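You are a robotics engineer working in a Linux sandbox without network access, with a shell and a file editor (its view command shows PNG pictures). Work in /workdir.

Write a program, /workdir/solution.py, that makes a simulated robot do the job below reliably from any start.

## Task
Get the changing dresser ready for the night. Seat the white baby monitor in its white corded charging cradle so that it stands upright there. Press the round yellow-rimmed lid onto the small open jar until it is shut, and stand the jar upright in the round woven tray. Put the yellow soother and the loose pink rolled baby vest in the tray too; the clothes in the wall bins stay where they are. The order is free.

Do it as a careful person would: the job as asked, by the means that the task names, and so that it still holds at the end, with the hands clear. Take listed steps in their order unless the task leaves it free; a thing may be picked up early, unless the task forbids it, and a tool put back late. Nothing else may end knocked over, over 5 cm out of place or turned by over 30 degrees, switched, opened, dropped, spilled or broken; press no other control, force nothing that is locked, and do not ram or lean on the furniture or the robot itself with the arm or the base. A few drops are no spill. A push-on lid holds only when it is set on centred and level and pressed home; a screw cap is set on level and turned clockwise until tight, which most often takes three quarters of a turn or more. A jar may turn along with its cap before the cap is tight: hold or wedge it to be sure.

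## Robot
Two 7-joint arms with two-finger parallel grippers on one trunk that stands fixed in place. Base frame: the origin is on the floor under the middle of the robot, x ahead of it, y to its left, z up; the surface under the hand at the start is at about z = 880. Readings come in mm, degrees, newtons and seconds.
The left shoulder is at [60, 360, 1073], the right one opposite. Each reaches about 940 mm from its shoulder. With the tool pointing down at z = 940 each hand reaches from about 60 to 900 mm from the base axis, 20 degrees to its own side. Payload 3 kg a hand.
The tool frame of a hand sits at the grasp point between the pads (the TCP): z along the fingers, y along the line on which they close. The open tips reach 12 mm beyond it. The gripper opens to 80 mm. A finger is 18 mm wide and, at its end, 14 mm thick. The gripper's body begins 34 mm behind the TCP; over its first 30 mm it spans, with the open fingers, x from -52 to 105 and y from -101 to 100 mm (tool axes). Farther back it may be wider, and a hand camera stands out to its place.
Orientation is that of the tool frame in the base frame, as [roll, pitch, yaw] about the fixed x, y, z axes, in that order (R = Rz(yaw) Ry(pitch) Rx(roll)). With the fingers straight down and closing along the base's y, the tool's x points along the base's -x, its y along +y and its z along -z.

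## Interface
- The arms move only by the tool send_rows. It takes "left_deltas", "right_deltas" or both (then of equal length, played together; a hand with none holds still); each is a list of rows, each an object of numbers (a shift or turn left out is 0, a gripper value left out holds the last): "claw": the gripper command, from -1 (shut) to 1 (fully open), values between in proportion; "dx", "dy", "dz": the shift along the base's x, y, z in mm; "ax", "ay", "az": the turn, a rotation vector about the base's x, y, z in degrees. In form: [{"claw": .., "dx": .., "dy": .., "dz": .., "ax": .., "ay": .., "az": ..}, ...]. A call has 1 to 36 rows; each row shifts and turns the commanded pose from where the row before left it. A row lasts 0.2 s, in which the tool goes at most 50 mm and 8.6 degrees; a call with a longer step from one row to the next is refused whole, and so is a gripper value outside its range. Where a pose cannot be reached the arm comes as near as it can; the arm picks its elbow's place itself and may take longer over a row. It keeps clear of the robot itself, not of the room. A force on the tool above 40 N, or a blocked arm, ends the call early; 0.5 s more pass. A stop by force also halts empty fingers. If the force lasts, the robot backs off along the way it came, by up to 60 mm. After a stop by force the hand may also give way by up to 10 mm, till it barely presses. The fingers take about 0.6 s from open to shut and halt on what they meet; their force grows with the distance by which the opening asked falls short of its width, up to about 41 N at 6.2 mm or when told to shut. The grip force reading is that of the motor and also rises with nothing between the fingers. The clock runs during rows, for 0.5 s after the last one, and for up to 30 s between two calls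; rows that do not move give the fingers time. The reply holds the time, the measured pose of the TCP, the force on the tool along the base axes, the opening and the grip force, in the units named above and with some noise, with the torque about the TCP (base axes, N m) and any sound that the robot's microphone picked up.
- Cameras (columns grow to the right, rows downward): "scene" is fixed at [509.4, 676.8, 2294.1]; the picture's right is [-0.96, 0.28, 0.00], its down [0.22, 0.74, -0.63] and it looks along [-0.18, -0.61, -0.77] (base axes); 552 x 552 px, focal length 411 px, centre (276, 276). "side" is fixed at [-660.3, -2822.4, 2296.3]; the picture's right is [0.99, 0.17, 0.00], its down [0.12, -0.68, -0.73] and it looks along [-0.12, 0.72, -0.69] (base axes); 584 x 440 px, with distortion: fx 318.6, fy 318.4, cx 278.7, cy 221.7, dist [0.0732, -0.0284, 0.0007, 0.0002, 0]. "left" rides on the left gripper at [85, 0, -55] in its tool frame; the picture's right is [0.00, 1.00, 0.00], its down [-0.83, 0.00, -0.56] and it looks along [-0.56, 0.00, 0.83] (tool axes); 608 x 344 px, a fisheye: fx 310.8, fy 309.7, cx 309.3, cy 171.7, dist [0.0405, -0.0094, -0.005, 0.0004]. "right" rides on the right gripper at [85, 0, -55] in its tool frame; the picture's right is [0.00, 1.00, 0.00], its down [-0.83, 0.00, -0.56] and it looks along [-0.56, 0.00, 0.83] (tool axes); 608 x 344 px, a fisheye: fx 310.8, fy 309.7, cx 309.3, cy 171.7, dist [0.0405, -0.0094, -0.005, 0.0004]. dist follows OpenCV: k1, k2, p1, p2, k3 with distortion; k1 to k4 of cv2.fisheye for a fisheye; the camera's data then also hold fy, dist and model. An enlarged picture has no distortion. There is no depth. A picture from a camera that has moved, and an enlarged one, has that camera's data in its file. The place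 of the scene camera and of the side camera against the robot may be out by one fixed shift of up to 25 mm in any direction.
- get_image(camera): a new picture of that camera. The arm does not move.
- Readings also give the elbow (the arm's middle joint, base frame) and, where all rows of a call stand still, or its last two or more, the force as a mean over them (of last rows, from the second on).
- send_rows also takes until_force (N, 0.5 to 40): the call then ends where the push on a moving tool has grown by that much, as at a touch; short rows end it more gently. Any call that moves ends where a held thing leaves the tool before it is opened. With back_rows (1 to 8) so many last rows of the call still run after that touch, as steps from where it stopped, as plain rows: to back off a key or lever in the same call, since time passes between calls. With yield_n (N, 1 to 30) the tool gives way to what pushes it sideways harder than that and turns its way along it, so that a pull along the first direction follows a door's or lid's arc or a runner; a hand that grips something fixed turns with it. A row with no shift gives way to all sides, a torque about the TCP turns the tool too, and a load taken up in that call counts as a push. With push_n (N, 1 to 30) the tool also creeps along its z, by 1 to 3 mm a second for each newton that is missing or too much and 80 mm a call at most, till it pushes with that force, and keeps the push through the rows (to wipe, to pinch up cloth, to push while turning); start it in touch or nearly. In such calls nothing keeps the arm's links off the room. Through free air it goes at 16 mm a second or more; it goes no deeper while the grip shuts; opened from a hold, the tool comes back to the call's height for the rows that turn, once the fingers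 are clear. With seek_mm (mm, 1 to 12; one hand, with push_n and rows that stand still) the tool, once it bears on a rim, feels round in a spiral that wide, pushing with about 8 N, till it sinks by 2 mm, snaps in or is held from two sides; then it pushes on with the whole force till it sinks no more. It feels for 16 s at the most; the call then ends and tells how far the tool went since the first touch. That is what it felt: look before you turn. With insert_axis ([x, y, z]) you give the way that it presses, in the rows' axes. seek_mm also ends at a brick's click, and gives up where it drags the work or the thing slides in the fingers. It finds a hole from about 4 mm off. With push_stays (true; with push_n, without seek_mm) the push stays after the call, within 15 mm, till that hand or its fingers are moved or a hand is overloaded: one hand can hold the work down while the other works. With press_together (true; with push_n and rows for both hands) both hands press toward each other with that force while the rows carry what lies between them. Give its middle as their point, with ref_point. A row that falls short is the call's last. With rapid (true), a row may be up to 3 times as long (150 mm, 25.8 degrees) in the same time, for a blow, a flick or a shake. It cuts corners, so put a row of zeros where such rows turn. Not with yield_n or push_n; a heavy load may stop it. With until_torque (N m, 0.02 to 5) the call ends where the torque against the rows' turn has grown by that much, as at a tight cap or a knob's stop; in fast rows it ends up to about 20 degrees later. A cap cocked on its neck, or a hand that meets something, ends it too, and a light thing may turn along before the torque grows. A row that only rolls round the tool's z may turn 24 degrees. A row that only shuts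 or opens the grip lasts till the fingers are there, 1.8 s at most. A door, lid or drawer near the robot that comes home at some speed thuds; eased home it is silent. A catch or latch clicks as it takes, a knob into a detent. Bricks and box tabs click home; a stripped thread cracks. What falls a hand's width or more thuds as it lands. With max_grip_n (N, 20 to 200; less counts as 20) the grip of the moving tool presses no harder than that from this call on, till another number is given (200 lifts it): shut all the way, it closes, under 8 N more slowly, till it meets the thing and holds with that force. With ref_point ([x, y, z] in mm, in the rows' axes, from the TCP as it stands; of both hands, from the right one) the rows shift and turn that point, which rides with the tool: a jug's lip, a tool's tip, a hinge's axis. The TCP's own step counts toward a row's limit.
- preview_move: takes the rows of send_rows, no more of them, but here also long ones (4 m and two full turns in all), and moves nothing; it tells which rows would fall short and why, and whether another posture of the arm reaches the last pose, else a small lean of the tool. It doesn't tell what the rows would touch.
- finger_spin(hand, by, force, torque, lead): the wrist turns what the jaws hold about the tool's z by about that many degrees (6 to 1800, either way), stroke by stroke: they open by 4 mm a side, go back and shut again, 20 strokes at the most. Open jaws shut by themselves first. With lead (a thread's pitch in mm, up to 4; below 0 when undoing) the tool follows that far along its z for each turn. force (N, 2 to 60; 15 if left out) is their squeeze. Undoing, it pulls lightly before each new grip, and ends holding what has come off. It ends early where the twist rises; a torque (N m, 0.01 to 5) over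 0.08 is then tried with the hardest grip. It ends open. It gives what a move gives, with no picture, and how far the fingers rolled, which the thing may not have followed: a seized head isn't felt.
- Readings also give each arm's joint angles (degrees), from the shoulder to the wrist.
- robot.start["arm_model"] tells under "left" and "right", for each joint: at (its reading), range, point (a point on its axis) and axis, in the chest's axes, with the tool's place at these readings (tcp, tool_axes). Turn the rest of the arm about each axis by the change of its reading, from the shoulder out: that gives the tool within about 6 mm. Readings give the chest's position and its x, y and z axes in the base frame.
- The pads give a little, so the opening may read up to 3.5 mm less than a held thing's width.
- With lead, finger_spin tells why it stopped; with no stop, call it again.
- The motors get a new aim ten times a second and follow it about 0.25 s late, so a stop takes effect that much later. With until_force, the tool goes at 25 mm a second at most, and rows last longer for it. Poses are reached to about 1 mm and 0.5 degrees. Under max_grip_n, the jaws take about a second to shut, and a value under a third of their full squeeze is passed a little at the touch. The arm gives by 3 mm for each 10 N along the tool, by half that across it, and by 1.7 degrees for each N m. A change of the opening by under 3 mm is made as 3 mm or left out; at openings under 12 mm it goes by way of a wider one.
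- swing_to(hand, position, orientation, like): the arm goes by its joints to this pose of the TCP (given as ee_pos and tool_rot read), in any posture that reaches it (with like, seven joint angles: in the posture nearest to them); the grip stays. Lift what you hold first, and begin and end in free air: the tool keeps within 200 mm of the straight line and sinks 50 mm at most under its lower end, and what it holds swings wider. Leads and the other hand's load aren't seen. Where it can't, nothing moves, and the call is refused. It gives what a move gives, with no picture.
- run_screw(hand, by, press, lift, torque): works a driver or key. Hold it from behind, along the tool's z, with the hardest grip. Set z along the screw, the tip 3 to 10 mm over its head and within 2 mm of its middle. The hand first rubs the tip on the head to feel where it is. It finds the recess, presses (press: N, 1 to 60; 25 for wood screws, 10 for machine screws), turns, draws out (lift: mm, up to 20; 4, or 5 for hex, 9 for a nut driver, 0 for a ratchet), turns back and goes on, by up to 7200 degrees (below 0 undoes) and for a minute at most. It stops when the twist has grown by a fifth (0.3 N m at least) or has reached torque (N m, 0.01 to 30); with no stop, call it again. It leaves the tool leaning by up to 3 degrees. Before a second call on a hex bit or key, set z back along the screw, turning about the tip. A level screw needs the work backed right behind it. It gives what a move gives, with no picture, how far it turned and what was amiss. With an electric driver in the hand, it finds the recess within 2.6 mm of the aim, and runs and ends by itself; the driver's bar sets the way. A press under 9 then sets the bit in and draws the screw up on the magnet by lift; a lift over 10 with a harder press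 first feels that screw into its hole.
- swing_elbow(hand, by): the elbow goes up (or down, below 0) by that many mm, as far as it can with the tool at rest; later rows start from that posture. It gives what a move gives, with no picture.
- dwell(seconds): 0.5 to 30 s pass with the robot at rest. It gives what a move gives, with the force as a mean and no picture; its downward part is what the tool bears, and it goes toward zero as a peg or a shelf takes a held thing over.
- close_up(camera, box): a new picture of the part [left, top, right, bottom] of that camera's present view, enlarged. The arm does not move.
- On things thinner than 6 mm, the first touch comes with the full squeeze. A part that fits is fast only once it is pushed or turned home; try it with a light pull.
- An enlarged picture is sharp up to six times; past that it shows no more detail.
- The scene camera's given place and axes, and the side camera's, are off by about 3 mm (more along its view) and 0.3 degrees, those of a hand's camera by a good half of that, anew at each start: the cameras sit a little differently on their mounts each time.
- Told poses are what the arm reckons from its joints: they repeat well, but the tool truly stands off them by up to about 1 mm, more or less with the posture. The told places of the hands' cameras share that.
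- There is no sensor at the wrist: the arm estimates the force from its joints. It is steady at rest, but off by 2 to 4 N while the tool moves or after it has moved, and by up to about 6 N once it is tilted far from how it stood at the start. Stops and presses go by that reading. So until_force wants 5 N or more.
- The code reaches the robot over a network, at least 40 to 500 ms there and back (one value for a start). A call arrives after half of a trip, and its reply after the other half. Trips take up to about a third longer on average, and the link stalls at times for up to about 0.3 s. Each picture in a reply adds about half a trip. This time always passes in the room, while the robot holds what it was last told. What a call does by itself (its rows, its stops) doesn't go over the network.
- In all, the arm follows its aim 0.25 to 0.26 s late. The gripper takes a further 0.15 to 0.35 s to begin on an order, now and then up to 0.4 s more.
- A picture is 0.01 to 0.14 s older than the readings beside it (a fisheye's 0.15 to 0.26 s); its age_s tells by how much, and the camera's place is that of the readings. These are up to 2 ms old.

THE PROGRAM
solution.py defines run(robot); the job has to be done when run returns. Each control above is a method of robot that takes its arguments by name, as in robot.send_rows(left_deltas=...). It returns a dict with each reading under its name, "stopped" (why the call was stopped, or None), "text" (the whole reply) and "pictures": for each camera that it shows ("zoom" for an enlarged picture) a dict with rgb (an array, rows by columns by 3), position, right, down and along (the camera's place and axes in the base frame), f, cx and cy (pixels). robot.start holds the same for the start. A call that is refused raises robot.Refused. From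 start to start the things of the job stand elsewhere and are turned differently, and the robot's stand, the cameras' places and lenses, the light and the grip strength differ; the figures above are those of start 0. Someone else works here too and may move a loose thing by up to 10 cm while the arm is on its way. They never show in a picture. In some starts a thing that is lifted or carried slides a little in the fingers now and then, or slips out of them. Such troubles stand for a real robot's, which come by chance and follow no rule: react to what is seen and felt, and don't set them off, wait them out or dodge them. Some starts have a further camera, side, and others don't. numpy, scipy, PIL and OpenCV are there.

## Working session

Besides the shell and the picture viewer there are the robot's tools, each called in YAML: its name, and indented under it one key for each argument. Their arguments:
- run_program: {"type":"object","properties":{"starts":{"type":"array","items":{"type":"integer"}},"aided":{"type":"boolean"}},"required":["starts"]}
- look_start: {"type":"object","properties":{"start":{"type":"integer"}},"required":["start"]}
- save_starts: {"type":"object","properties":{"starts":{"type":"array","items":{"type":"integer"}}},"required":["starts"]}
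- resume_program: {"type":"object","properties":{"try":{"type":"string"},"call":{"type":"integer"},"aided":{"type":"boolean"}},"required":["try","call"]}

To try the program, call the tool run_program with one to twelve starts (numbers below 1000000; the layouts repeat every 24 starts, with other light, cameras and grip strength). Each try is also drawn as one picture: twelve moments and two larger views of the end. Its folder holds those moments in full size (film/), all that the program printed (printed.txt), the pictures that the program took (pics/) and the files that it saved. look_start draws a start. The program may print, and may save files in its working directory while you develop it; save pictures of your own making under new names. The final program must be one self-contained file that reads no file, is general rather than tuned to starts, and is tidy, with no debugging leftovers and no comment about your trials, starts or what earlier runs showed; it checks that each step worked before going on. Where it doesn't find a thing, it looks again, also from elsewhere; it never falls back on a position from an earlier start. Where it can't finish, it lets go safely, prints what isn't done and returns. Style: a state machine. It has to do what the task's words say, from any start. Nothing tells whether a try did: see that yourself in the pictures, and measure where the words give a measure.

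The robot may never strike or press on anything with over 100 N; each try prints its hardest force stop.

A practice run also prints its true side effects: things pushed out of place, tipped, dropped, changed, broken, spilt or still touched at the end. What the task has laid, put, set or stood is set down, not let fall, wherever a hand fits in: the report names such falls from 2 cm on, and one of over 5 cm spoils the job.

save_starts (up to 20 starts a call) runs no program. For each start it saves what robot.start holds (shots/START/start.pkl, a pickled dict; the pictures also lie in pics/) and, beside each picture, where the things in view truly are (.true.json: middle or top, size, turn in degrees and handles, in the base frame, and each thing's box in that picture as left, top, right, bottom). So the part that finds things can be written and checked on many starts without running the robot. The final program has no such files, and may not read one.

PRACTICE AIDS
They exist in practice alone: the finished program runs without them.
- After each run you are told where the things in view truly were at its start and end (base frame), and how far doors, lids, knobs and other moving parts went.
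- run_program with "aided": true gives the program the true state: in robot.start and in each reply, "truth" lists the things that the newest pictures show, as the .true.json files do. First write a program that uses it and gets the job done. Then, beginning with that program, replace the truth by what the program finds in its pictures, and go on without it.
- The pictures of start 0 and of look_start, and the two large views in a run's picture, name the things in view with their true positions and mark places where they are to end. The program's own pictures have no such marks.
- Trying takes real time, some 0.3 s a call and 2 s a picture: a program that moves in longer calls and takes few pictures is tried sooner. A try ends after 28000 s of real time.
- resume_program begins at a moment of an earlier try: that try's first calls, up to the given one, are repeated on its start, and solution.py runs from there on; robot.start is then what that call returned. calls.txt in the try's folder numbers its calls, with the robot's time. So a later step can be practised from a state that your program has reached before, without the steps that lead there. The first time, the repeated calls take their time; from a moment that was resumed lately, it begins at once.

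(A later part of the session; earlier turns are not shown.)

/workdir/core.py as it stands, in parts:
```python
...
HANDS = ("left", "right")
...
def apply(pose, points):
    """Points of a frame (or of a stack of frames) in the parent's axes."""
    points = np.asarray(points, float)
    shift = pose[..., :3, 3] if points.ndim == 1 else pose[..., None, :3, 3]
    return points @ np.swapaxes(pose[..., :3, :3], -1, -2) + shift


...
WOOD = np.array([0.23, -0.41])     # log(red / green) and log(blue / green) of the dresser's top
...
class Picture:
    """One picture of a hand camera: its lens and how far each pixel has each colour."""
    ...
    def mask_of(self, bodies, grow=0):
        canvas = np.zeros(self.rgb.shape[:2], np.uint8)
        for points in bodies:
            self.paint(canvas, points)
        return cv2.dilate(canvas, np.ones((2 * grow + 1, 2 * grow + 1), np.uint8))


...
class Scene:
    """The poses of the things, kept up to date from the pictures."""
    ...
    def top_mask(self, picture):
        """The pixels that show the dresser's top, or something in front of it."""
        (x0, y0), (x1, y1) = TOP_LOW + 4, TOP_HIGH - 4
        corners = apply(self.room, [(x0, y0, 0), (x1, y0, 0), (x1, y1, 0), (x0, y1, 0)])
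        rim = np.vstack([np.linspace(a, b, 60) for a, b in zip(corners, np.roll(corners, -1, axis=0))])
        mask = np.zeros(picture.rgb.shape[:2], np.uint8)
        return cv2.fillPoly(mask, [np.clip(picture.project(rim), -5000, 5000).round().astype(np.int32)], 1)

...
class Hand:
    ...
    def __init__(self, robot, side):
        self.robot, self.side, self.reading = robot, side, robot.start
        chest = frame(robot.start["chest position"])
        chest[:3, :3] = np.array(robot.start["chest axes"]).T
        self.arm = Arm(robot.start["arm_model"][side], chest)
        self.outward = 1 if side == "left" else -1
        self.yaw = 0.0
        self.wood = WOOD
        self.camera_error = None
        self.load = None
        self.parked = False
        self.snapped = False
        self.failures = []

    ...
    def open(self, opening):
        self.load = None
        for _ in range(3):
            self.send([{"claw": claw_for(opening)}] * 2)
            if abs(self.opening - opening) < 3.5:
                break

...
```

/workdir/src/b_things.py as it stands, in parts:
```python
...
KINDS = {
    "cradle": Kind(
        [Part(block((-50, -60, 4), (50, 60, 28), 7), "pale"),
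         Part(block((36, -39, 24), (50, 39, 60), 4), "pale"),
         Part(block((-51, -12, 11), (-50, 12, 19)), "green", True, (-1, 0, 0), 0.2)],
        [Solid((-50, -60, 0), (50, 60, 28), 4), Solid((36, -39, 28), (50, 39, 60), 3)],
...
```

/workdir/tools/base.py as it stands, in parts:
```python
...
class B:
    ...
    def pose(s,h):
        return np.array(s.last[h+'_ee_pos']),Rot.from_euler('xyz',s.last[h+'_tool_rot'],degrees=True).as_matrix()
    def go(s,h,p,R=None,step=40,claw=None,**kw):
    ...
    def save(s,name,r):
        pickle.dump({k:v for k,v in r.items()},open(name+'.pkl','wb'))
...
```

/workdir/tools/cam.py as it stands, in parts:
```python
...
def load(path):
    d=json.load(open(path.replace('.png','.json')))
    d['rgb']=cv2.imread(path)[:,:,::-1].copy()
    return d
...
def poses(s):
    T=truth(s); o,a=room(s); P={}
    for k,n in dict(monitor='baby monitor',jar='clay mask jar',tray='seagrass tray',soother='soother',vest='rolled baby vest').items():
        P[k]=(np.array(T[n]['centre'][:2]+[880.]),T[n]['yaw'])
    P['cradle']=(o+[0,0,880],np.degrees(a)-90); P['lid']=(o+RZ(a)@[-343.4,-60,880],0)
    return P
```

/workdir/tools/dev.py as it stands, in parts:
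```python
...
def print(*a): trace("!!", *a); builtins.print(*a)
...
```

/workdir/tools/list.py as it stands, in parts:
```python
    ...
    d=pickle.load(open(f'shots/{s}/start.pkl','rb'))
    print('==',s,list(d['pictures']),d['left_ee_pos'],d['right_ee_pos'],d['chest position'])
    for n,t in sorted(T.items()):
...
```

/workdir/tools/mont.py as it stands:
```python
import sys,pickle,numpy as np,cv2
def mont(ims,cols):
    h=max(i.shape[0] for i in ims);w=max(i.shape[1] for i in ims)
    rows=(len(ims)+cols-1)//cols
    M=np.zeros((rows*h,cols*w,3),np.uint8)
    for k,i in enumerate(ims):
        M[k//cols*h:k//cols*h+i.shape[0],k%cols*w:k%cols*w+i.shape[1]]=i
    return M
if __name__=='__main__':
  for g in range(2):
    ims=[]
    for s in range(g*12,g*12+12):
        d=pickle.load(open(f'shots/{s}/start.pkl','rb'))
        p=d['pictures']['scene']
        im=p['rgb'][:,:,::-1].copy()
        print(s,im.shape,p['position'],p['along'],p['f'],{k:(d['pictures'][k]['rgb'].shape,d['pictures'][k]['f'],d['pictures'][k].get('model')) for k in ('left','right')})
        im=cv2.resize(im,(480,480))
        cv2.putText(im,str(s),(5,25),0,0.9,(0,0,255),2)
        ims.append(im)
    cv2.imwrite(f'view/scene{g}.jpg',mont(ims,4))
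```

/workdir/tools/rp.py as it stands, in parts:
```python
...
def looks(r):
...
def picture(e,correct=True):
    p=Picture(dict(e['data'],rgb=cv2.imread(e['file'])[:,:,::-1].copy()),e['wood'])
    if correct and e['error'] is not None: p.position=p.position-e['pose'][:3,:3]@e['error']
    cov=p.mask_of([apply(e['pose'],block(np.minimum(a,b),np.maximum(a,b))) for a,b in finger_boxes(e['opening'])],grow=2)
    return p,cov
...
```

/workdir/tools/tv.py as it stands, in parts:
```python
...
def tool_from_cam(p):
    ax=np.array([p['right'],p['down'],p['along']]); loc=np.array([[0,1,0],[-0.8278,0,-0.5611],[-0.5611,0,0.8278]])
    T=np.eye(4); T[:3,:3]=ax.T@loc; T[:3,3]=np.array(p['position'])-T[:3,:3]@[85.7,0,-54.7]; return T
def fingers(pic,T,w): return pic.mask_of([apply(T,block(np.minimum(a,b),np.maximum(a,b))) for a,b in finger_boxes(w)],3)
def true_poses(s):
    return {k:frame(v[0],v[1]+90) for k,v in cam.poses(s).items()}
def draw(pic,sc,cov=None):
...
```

View /workdir/view/a.jpg

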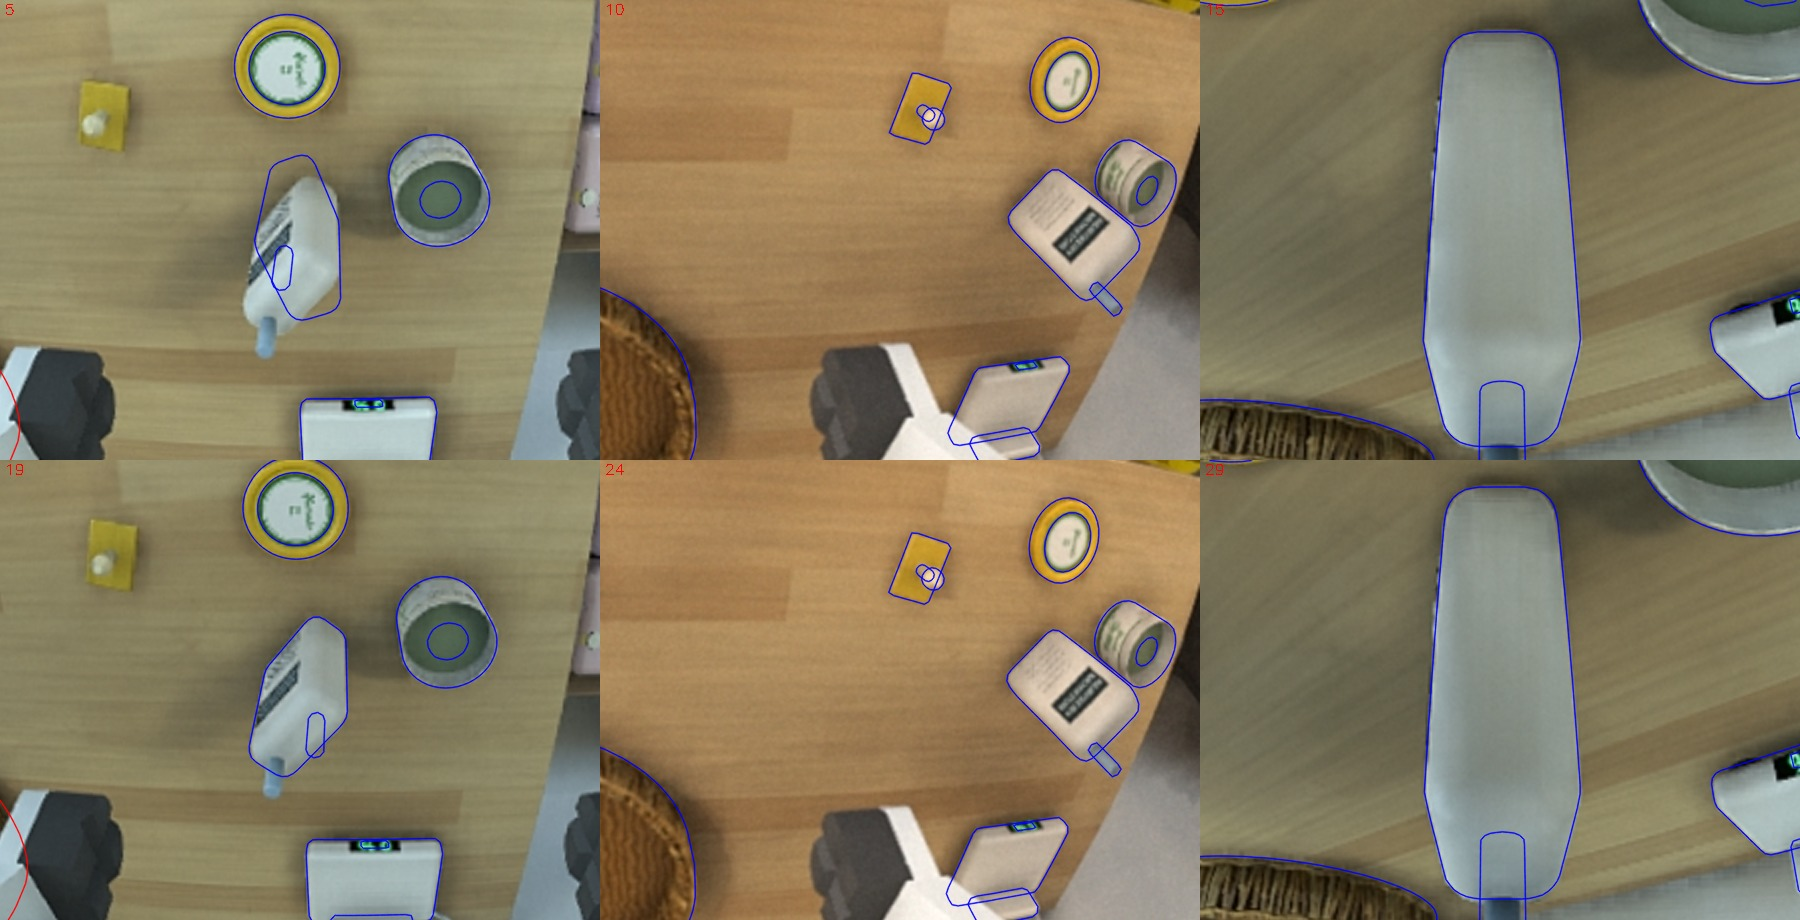

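save_starts:
  starts: [90,200,201,202,203,204,205,206,207,208,209,210,211,212,213,214,215,216,217,218]

```text
shots/90: start.pkl, pics/000_scene.true.json, pics/000_right.true.json, pics/000_left.true.json, pics/000_side.true.json
shots/200: start.pkl, pics/000_scene.true.json, pics/000_right.true.json, pics/000_left.true.json, pics/000_side.true.json
shots/201: start.pkl, pics/000_scene.true.json, pics/000_right.true.json, pics/000_left.true.json, pics/000_side.true.json
shots/202: start.pkl, pics/000_scene.true.json, pics/000_right.true.json, pics/000_left.true.json, pics/000_side.true.json
shots/203: start.pkl, pics/000_scene.true.json, pics/000_right.true.json, pics/000_left.true.json, pics/000_side.true.json
shots/204: start.pkl, pics/000_scene.true.json, pics/000_right.true.json, pics/000_left.true.json, pics/000_side.true.json
shots/205: start.pkl, pics/000_scene.true.json, pics/000_right.true.json, pics/000_left.true.json, pics/000_side.true.json
shots/206: start.pkl, pics/000_scene.true.json, pics/000_right.true.json, pics/000_left.true.json, pics/000_side.true.json
shots/207: start.pkl, pics/000_scene.true.json, pics/000_right.true.json, pics/000_left.true.json, pics/000_side.true.json
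shots/208: start.pkl, pics/000_scene.true.json, pics/000_right.true.json, pics/000_left.true.json, pics/000_side.true.json
shots/209: start.pkl, pics/000_scene.true.json, pics/000_right.true.json, pics/000_left.true.json, pics/000_side.true.json
shots/210: start.pkl, pics/000_scene.true.json, pics/000_right.true.json, pics/000_left.true.json, pics/000_side.true.json
shots/211: start.pkl, pics/000_scene.true.json, pics/000_right.true.json, pics/000_left.true.json, pics/000_side.true.json
shots/212: start.pkl, pics/000_scene.true.json, pics/000_right.true.json, pics/000_left.true.json, pics/000_side.true.json
shots/213: start.pkl, pics/000_scene.true.json, pics/000_right.true.json, pics/000_left.true.json, pics/000_side.true.json
shots/214: start.pkl, pics/000_scene.true.json, pics/000_right.true.json, pics/000_left.true.json, pics/000_side.true.json
shots/215: start.pkl, pics/000_scene.true.json, pics/000_right.true.json, pics/000_left.true.json, pics/000_side.true.json
shots/216: start.pkl, pics/000_scene.true.json, pics/000_right.true.json, pics/000_left.true.json, pics/000_side.true.json
shots/217: start.pkl, pics/000_scene.true.json, pics/000_right.true.json, pics/000_left.true.json, pics/000_side.true.json
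shots/218: start.pkl, pics/000_scene.true.json, pics/000_right.true.json, pics/000_left.true.json, pics/000_side.true.json
```

```bash
cd /workdir/tools; cat tv.py | head -50; cat es.py; cat > d4.py <<'E'
from rp import *
L={e['n']:e for e in looks('14.90')}
for n in (5,15,19,10):
    e=L[n]; p,c=picture(e); p.colours; s=p.smooth; ch=np.log(s[...,[0,2]]/s[...,[1]])
    print(n,e['wood'],p.wood,np.median(ch[40:140,180:260].reshape(-1,2),axis=0))
E
OMP_NUM_THREADS=1 python3 d4.py
```

```text
import sys,time,pickle; sys.path[:0]=['/workdir','/workdir/tools']
from core import *
import cam; from mont import mont
def tool_from_cam(p):
    ax=np.array([p['right'],p['down'],p['along']]); loc=np.array([[0,1,0],[-0.8278,0,-0.5611],[-0.5611,0,0.8278]])
    T=np.eye(4); T[:3,:3]=ax.T@loc; T[:3,3]=np.array(p['position'])-T[:3,:3]@[85.7,0,-54.7]; return T
def fingers(pic,T,w): return pic.mask_of([apply(T,block(np.minimum(a,b),np.maximum(a,b))) for a,b in finger_boxes(w)],3)
def true_poses(s):
    return {k:frame(v[0],v[1]+90) for k,v in cam.poses(s).items()}
def draw(pic,sc,cov=None):
    im=pic.rgb[:,:,::-1].copy()
    if cov is not None: im[cov>0]//=2
    for n,P in sc.poses.items():
        if n in sc.lost: continue
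        for part in KINDS[n].parts:
            pts=apply(P,part.points)
            if ((pts-pic.position)@pic.axes[2]).max()>0:
                cv2.polylines(im,[np.clip(pic.project(pic.outline(pts))*8,-1e4,1e4).astype(np.int32)],True,(255,0,0),1,cv2.LINE_AA,3)
    return im
def err(n,P,T):
    d=apply(P,KINDS[n].middle)-apply(T,KINDS[n].middle); y=wrapped(heading(P)-heading(T))
    if n in('vest','soother'): y=(y+90)%180-90
    if KINDS[n].round: y=0
    return d,y
if __name__=='__main__':
    ims=[]
    for s in map(int,sys.argv[1:]):
        d=pickle.load(open(f'/workdir/shots/{s}/start.pkl','rb')); sc=Scene(); TP=true_poses(s); log={}
        note=sc.note
        def n2(p,name,sg): log[name]=sg; note(p,name,sg)
        sc.note=n2
        t=time.time()
        for h in HANDS:
            pic=Picture(d['pictures'][h],WOOD); cov=fingers(pic,tool_from_cam(d['pictures'][h]),80)
            sc.observe(pic,cov); ims.append(draw(pic,sc,cov))
        out=f'{s:2d} {time.time()-t:.1f}s '
        for n in sc.names:
            if n in sc.lost: out+=f'| {n[:4]} ---- '; continue
            dd,y=err(n,sc.poses[n],TP[n]); out+=f'| {n[:4]} {dd[0]:.0f},{dd[1]:.0f},{y:.0f} s{log[n].score:.2f}'+(' BAD' if np.linalg.norm(dd)>10 or abs(y)>12 else '')
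        print(out,flush=True)
    cv2.imwrite('/workdir/view/a.jpg',mont(ims[:12],3))
"""search benchmark: forget things and see what a single picture finds"""
from ds import *
from multiprocessing import Pool
import time
def one(r):
  out=[]
  for i,e in enumerate(looks(r)):
    if i%2 and '-all' not in sys.argv: continue
    tr,sure,held=truths(e)
    if 'cradle' not in tr.poses: continue
    p,cov=picture(e); cov=cover(e,p,cov,tr,held)
    sc=copy.deepcopy(tr); sc.doubt={n:9 for n in sc.poses}
    gone=[n for n in sc.names if n not in('cradle',held)]
    for n in gone: sc.poses.pop(n,None); sc.lost.add(n)
    log={}; note=sc.note
    def n2(p,name,sg): log[name]=sg; note(p,name,sg)
    sc.note=n2; t=time.time(); sc.observe(p,cov,held); t=time.time()-t
    for n in gone:
        k=KINDS[n]
        if n not in tr.poses: continue
        d=np.linalg.norm(tr.middle(n)-p.position)
        if n in sc.lost:
            ex=judge(p,k,tr.poses[n],tr.blind(p,cov,n,held))
            if n in sure and ex.seen>0.75 and p.shows_well(k,tr.poses[n]): out.append((n,'miss',f"{r}:{e['n']}(s{ex.score:.2f} d{d:.0f})",t))
        else:
            off=np.linalg.norm(sc.middle(n)-tr.middle(n)); y=wrapped(heading(sc.poses[n])-heading(tr.poses[n]))
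            if n!='monitor': y=(y+90)%180-90
            bad=off>6+d/50+k.rough or sc.poses[n][2,2]<.9 or (not k.round and abs(y)>15)
            out.append((n,'bad' if bad else 'ok',f"{r}:{e['n']}(s{log[n].score:.2f} v{log[n].seen:.1f} d{d:.0f} o{off:.0f} y{y:.0f} {'LYING'*int(sc.poses[n][2,2]<.9)})",t))
  return out
if __name__=='__main__':
  R=sum(Pool(2).map(one,[a for a in sys.argv[1:] if a[0]!='-'] or all_runs()),[])
  print('time',np.mean([x[3] for x in R]),max(x[3] for x in R))
  for n in KINDS:
    L={k:[x[2] for x in R if x[:2]==(n,k)] for k in('ok','miss','bad')}
    print(n,'ok',len(L['ok']),'miss',len(L['miss']),*L['miss'][:5],'BAD',len(L['bad']),*L['bad'][:8])
5 [ 0.23 -0.41] [ 0.23 -0.41] [ 0.04962832 -0.28645706]
15 [ 0.23 -0.41] [ 0.23 -0.41] [ 0.04326988 -0.25475228]
19 [ 0.23 -0.41] [ 0.23 -0.41] [ 0.05090929 -0.29007638]
10 [ 0.24796715 -0.42134246] [ 0.23848319 -0.40940243] [ 0.25030744 -0.40608037]
```

save_starts:
  starts: [219,220,221,222,223,224,225,226,227,228,229,230,231,232,233,234,235,236,237,238]

```text
shots/219: start.pkl, pics/000_scene.true.json, pics/000_right.true.json, pics/000_left.true.json, pics/000_side.true.json
shots/220: start.pkl, pics/000_scene.true.json, pics/000_right.true.json, pics/000_left.true.json, pics/000_side.true.json
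shots/221: start.pkl, pics/000_scene.true.json, pics/000_right.true.json, pics/000_left.true.json, pics/000_side.true.json
shots/222: start.pkl, pics/000_scene.true.json, pics/000_right.true.json, pics/000_left.true.json, pics/000_side.true.json
shots/223: start.pkl, pics/000_scene.true.json, pics/000_right.true.json, pics/000_left.true.json, pics/000_side.true.json
shots/224: start.pkl, pics/000_scene.true.json, pics/000_right.true.json, pics/000_left.true.json, pics/000_side.true.json
shots/225: start.pkl, pics/000_scene.true.json, pics/000_right.true.json, pics/000_left.true.json, pics/000_side.true.json
shots/226: start.pkl, pics/000_scene.true.json, pics/000_right.true.json, pics/000_left.true.json, pics/000_side.true.json
shots/227: start.pkl, pics/000_scene.true.json, pics/000_right.true.json, pics/000_left.true.json, pics/000_side.true.json
shots/228: start.pkl, pics/000_scene.true.json, pics/000_right.true.json, pics/000_left.true.json, pics/000_side.true.json
shots/229: start.pkl, pics/000_scene.true.json, pics/000_right.true.json, pics/000_left.true.json
shots/230: start.pkl, pics/000_scene.true.json, pics/000_right.true.json, pics/000_left.true.json, pics/000_side.true.json
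shots/231: start.pkl, pics/000_scene.true.json, pics/000_right.true.json, pics/000_left.true.json, pics/000_side.true.json
shots/232: start.pkl, pics/000_scene.true.json, pics/000_right.true.json, pics/000_left.true.json, pics/000_side.true.json
shots/233: start.pkl, pics/000_scene.true.json, pics/000_right.true.json, pics/000_left.true.json, pics/000_side.true.json
shots/234: start.pkl, pics/000_scene.true.json, pics/000_right.true.json, pics/000_left.true.json, pics/000_side.true.json
shots/235: start.pkl, pics/000_scene.true.json, pics/000_right.true.json, pics/000_left.true.json, pics/000_side.true.json
shots/236: start.pkl, pics/000_scene.true.json, pics/000_right.true.json, pics/000_left.true.json, pics/000_side.true.json
shots/237: start.pkl, pics/000_scene.true.json, pics/000_right.true.json, pics/000_left.true.json, pics/000_side.true.json
shots/238: start.pkl, pics/000_scene.true.json, pics/000_right.true.json, pics/000_left.true.json, pics/000_side.true.json
```

save_starts:
  starts: [239,240,241,242,243,244,245,246,247,248,249,250,251,252,253,254,255,256,257,258]

```text
shots/239: start.pkl, pics/000_scene.true.json, pics/000_right.true.json, pics/000_left.true.json, pics/000_side.true.json
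shots/240: start.pkl, pics/000_scene.true.json, pics/000_right.true.json, pics/000_left.true.json, pics/000_side.true.json
shots/241: start.pkl, pics/000_scene.true.json, pics/000_right.true.json, pics/000_left.true.json, pics/000_side.true.json
shots/242: start.pkl, pics/000_scene.true.json, pics/000_right.true.json, pics/000_left.true.json, pics/000_side.true.json
shots/243: start.pkl, pics/000_scene.true.json, pics/000_right.true.json, pics/000_left.true.json, pics/000_side.true.json
shots/244: start.pkl, pics/000_scene.true.json, pics/000_right.true.json, pics/000_left.true.json, pics/000_side.true.json
shots/245: start.pkl, pics/000_scene.true.json, pics/000_right.true.json, pics/000_left.true.json, pics/000_side.true.json
shots/246: start.pkl, pics/000_scene.true.json, pics/000_right.true.json, pics/000_left.true.json, pics/000_side.true.json
shots/247: start.pkl, pics/000_scene.true.json, pics/000_right.true.json, pics/000_left.true.json, pics/000_side.true.json
shots/248: start.pkl, pics/000_scene.true.json, pics/000_right.true.json, pics/000_left.true.json, pics/000_side.true.json
shots/249: start.pkl, pics/000_scene.true.json, pics/000_right.true.json, pics/000_left.true.json, pics/000_side.true.json
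shots/250: start.pkl, pics/000_scene.true.json, pics/000_right.true.json, pics/000_left.true.json, pics/000_side.true.json
shots/251: start.pkl, pics/000_scene.true.json, pics/000_right.true.json, pics/000_left.true.json, pics/000_side.true.json
shots/252: start.pkl, pics/000_scene.true.json, pics/000_right.true.json, pics/000_left.true.json, pics/000_side.true.json
shots/253: start.pkl, pics/000_scene.true.json, pics/000_right.true.json, pics/000_left.true.json, pics/000_side.true.json
shots/254: start.pkl, pics/000_scene.true.json, pics/000_right.true.json, pics/000_left.true.json, pics/000_side.true.json
shots/255: start.pkl, pics/000_scene.true.json, pics/000_right.true.json, pics/000_left.true.json, pics/000_side.true.json
shots/256: start.pkl, pics/000_scene.true.json, pics/000_right.true.json, pics/000_left.true.json, pics/000_side.true.json
shots/257: start.pkl, pics/000_scene.true.json, pics/000_right.true.json, pics/000_left.true.json, pics/000_side.true.json
shots/258: start.pkl, pics/000_scene.true.json, pics/000_right.true.json, pics/000_left.true.json, pics/000_side.true.json
```

save_starts:
  starts: [259,260,261,262,263,264,265,266,267,268,269,270,271,272,273,274,275,276,277,278]

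```text
shots/259: start.pkl, pics/000_scene.true.json, pics/000_right.true.json, pics/000_left.true.json, pics/000_side.true.json
shots/260: start.pkl, pics/000_scene.true.json, pics/000_right.true.json, pics/000_left.true.json, pics/000_side.true.json
shots/261: start.pkl, pics/000_scene.true.json, pics/000_right.true.json, pics/000_left.true.json, pics/000_side.true.json
shots/262: start.pkl, pics/000_scene.true.json, pics/000_right.true.json, pics/000_left.true.json, pics/000_side.true.json
shots/263: start.pkl, pics/000_scene.true.json, pics/000_right.true.json, pics/000_left.true.json, pics/000_side.true.json
shots/264: start.pkl, pics/000_scene.true.json, pics/000_right.true.json, pics/000_left.true.json, pics/000_side.true.json
shots/265: start.pkl, pics/000_scene.true.json, pics/000_right.true.json, pics/000_left.true.json, pics/000_side.true.json
shots/266: start.pkl, pics/000_scene.true.json, pics/000_right.true.json, pics/000_left.true.json, pics/000_side.true.json
shots/267: start.pkl, pics/000_scene.true.json, pics/000_right.true.json, pics/000_left.true.json, pics/000_side.true.json
shots/268: start.pkl, pics/000_scene.true.json, pics/000_right.true.json, pics/000_left.true.json, pics/000_side.true.json
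shots/269: start.pkl, pics/000_scene.true.json, pics/000_right.true.json, pics/000_left.true.json, pics/000_side.true.json
shots/270: start.pkl, pics/000_scene.true.json, pics/000_right.true.json, pics/000_left.true.json, pics/000_side.true.json
shots/271: start.pkl, pics/000_scene.true.json, pics/000_right.true.json, pics/000_left.true.json, pics/000_side.true.json
shots/272: start.pkl, pics/000_scene.true.json, pics/000_right.true.json, pics/000_left.true.json, pics/000_side.true.json
shots/273: start.pkl, pics/000_scene.true.json, pics/000_right.true.json, pics/000_left.true.json, pics/000_side.true.json
shots/274: start.pkl, pics/000_scene.true.json, pics/000_right.true.json, pics/000_left.true.json, pics/000_side.true.json
shots/275: start.pkl, pics/000_scene.true.json, pics/000_right.true.json, pics/000_left.true.json, pics/000_side.true.json
shots/276: start.pkl, pics/000_scene.true.json, pics/000_right.true.json, pics/000_left.true.json, pics/000_side.true.json
shots/277: start.pkl, pics/000_scene.true.json, pics/000_right.true.json, pics/000_left.true.json, pics/000_side.true.json
shots/278: start.pkl, pics/000_scene.true.json, pics/000_right.true.json, pics/000_left.true.json, pics/000_side.true.json
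```

save_starts:
  starts: [279,280,281,282,283,284,285,286,287,288,289,290,291,292,293,294,295,296,297,298]

```text
shots/279: start.pkl, pics/000_scene.true.json, pics/000_right.true.json, pics/000_left.true.json, pics/000_side.true.json
shots/280: start.pkl, pics/000_scene.true.json, pics/000_right.true.json, pics/000_left.true.json, pics/000_side.true.json
shots/281: start.pkl, pics/000_scene.true.json, pics/000_right.true.json, pics/000_left.true.json, pics/000_side.true.json
shots/282: start.pkl, pics/000_scene.true.json, pics/000_right.true.json, pics/000_left.true.json, pics/000_side.true.json
shots/283: start.pkl, pics/000_scene.true.json, pics/000_right.true.json, pics/000_left.true.json, pics/000_side.true.json
shots/284: start.pkl, pics/000_scene.true.json, pics/000_right.true.json, pics/000_left.true.json, pics/000_side.true.json
shots/285: start.pkl, pics/000_scene.true.json, pics/000_right.true.json, pics/000_left.true.json, pics/000_side.true.json
shots/286: start.pkl, pics/000_scene.true.json, pics/000_right.true.json, pics/000_left.true.json, pics/000_side.true.json
shots/287: start.pkl, pics/000_scene.true.json, pics/000_right.true.json, pics/000_left.true.json, pics/000_side.true.json
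shots/288: start.pkl, pics/000_scene.true.json, pics/000_right.true.json, pics/000_left.true.json, pics/000_side.true.json
shots/289: start.pkl, pics/000_scene.true.json, pics/000_right.true.json, pics/000_left.true.json, pics/000_side.true.json
shots/290: start.pkl, pics/000_scene.true.json, pics/000_right.true.json, pics/000_left.true.json, pics/000_side.true.json
shots/291: start.pkl, pics/000_scene.true.json, pics/000_right.true.json, pics/000_left.true.json, pics/000_side.true.json
shots/292: start.pkl, pics/000_scene.true.json, pics/000_right.true.json, pics/000_left.true.json, pics/000_side.true.json
shots/293: start.pkl, pics/000_scene.true.json, pics/000_right.true.json, pics/000_left.true.json, pics/000_side.true.json
shots/294: start.pkl, pics/000_scene.true.json, pics/000_right.true.json, pics/000_left.true.json, pics/000_side.true.json
shots/295: start.pkl, pics/000_scene.true.json, pics/000_right.true.json, pics/000_left.true.json, pics/000_side.true.json
shots/296: start.pkl, pics/000_scene.true.json, pics/000_right.true.json, pics/000_left.true.json, pics/000_side.true.json
shots/297: start.pkl, pics/000_scene.true.json, pics/000_right.true.json, pics/000_left.true.json, pics/000_side.true.json
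shots/298: start.pkl, pics/000_scene.true.json, pics/000_right.true.json, pics/000_left.true.json, pics/000_side.true.json
```

```bash
cd /workdir/tools; grep -n "def poses" -A12 cam.py; cat > cast.py <<'E'
from tv import *
import glob,os
def starts(): return sorted(int(os.path.basename(d)) for d in glob.glob('/workdir/shots/*'))
def truth_scene(s):
    sc=Scene(); sc.poses=true_poses(s%24); sc.lost=set(); return sc
if __name__=='__main__':
  R=[]
  for s in starts():
    d=pickle.load(open(f'/workdir/shots/{s}/start.pkl','rb')); sc=truth_scene(s)
    for h in HANDS:
        p=Picture(d['pictures'][h],WOOD); T=tool_from_cam(d['pictures'][h]); cov=fingers(p,T,80)
        m=cv2.erode(sc.top_mask(p),np.ones((15,15),np.uint8))>0; m&=cov==0
        m&=p.mask_of([apply(P,q.points) for n,P in sc.poses.items() for q in KINDS[n].parts],grow=8)==0
        sm=p.smooth; ch=np.log(sm[...,[0,2]]/sm[...,[1]]); w=np.median(ch[m],axis=0)
        p.colours
        R.append((s,h=='left',*w,m.mean(),np.median(sm[m][:,1]),*(p.wood-w),*(1.48*np.median(np.abs(ch-cv2.blur(ch,(9,9)))[m],axis=0)),(p.rgb[m][:,0]>=253).mean()))
  R=np.array(R); np.save('/tmp/cast.npy',R); np.set_printoptions(suppress=True,precision=3,linewidth=200)
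  print('r b share G err_r err_b noise_r noise_b sat'); print(np.percentile(R[:,2:],[0,2,10,50,90,98,100],axis=0)); print(R[:,2:4].std(0),np.corrcoef(R[:,2],R[:,3])[0,1])
  print(R[np.argsort(-np.hypot(R[:,6],R[:,7]))[:14]])
E
OMP_NUM_THREADS=1 timeout 500 python3 cast.py
```

```text
48:def poses(s):
49-    T=truth(s); o,a=room(s); P={}
50-    for k,n in dict(monitor='baby monitor',jar='clay mask jar',tray='seagrass tray',soother='soother',vest='rolled baby vest').items():
51-        P[k]=(np.array(T[n]['centre'][:2]+[880.]),T[n]['yaw'])
52-    P['cradle']=(o+[0,0,880],np.degrees(a)-90); P['lid']=(o+RZ(a)@[-343.4,-60,880],0)
53-    return P
r b share G err_r err_b noise_r noise_b sat
[[  0.052  -0.436   0.047  93.717  -0.002  -0.115   0.002   0.003   0.   ]
 [  0.149  -0.426   0.205 106.775  -0.001  -0.01    0.002   0.004   0.   ]
 [  0.179  -0.406   0.254 114.874  -0.     -0.002   0.003   0.004   0.   ]
 [  0.211  -0.382   0.34  132.992   0.001   0.001   0.004   0.006   0.   ]
 [  0.238  -0.357   0.415 150.696   0.002   0.003   0.006   0.009   0.   ]
 [  0.26   -0.331   0.46  163.765   0.023   0.004   0.007   0.01    0.   ]
 [  0.288  -0.295   0.509 174.072   0.178   0.007   0.008   0.012   0.   ]]
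[0.028 0.021] -0.7337315417440669
[[ 90.      1.      0.052  -0.295   0.281 137.598   0.178  -0.115   0.003   0.004   0.   ]
 [219.      1.      0.089  -0.3     0.254 143.974   0.141  -0.11    0.003   0.004   0.   ]
 [239.      0.      0.105  -0.322   0.346 134.33    0.125  -0.088   0.004   0.005   0.   ]
 [260.      1.      0.121  -0.317   0.382 169.027   0.109  -0.093   0.003   0.004   0.   ]
 [246.      1.      0.199  -0.342   0.047 144.645   0.031  -0.068   0.003   0.004   0.   ]
 [252.      1.      0.127  -0.331   0.314 142.526   0.023  -0.001   0.002   0.003   0.   ]
 [291.      1.      0.22   -0.405   0.277 120.407  -0.001   0.007   0.003   0.005   0.   ]
 [203.      0.      0.236  -0.397   0.226 124.227   0.003  -0.006   0.005   0.008   0.   ]
 [207.      0.      0.221  -0.377   0.204 115.196   0.003  -0.006   0.005   0.007   0.   ]
 [ 90.      0.      0.243  -0.419   0.209 129.172   0.005  -0.003   0.006   0.008   0.   ]
 [213.      0.      0.228  -0.394   0.192 153.306   0.004  -0.004   0.004   0.006   0.   ]
 [205.      1.      0.187  -0.365   0.261 135.784  -0.002   0.005   0.003   0.004   0.   ]
 [ 15.      0.      0.241  -0.389   0.206 106.573   0.003  -0.004   0.003   0.005   0.   ]
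 [298.      1.      0.211  -0.392   0.404 157.492  -0.001   0.005   0.006   0.009   0.   ]]
```

```bash
cd /workdir/tools; cat > d5.py <<'E'
from cast import *
R=np.load('/tmp/cast.npy'); ims=[]
sel=[(246,1),(246,0),(219,1),(260,1)]+[tuple(R[i,:2].astype(int)) for i in (R[:,5].argmin(),R[:,5].argmax(),R[:,2].argmax(),R[:,9].argmax(),np.argsort(R[:,4])[1])]
for s,l in sel:
    d=pickle.load(open(f'/workdir/shots/{s}/start.pkl','rb')); h='left' if l else 'right'; p=Picture(d['pictures'][h],WOOD)
    im=draw(p,truth_scene(s)); cv2.putText(im,f'{s} {h}',(4,14),0,.5,(0,0,255),1); ims.append(im); print(s,h,d[h+'_ee_pos'],d[h+'_tool_rot'])
cv2.imwrite('/workdir/view/a.jpg',mont(ims,3),[1,88])
P=np.array([[*d['left_ee_pos'],*d['right_ee_pos'],d['chest position'][2],*d['pictures']['left']['rgb'].shape[:2],d['pictures']['left']['f'],d['pictures']['right']['f']] for d in (pickle.load(open(f'/workdir/shots/{s}/start.pkl','rb')) for s in starts())])
np.set_printoptions(suppress=True,linewidth=200); print(np.percentile(P,[0,5,50,95,100],axis=0).round())
E
OMP_NUM_THREADS=1 timeout 300 python3 d5.py
```

```text
246 left [415.3, 583.8, 1119.6] [180.0, 0.0, -180.0]
246 right [515.5, -291.1, 1216.1] [-179.9, 0.0, -180.0]
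219 left [495.4, 290.1, 1132.1] [-180.0, 0.0, 180.0]
260 left [439.2, 206.3, 1118.6] [-180.0, 0.0, 180.0]
204 right [599.6, -295.4, 1138.6] [180.0, 0.0, -180.0]
217 left [457.6, 162.7, 1176.3] [-179.9, 0.2, -179.8]
261 right [555.8, -320.7, 1118.7] [-180.0, 0.0, -180.0]
9 left [579.9, 287.6, 1190.1] [180.0, 0.0, -180.0]
222 left [320.4, 524.1, 1124.4] [180.0, 0.0, 180.0]
[[ 320.   38. 1118.  396. -408. 1119. 1073.  344.  608.  311.  311.]
 [ 407.   93. 1124.  417. -341. 1128. 1073.  344.  608.  311.  311.]
 [ 479.  189. 1163.  496. -237. 1179. 1073.  344.  608.  311.  311.]
 [ 600.  305. 1219.  602. -132. 1223. 1073.  344.  608.  311.  311.]
 [ 629.  584. 1228.  640.  -91. 1228. 1073.  344.  608.  311.  311.]]
```

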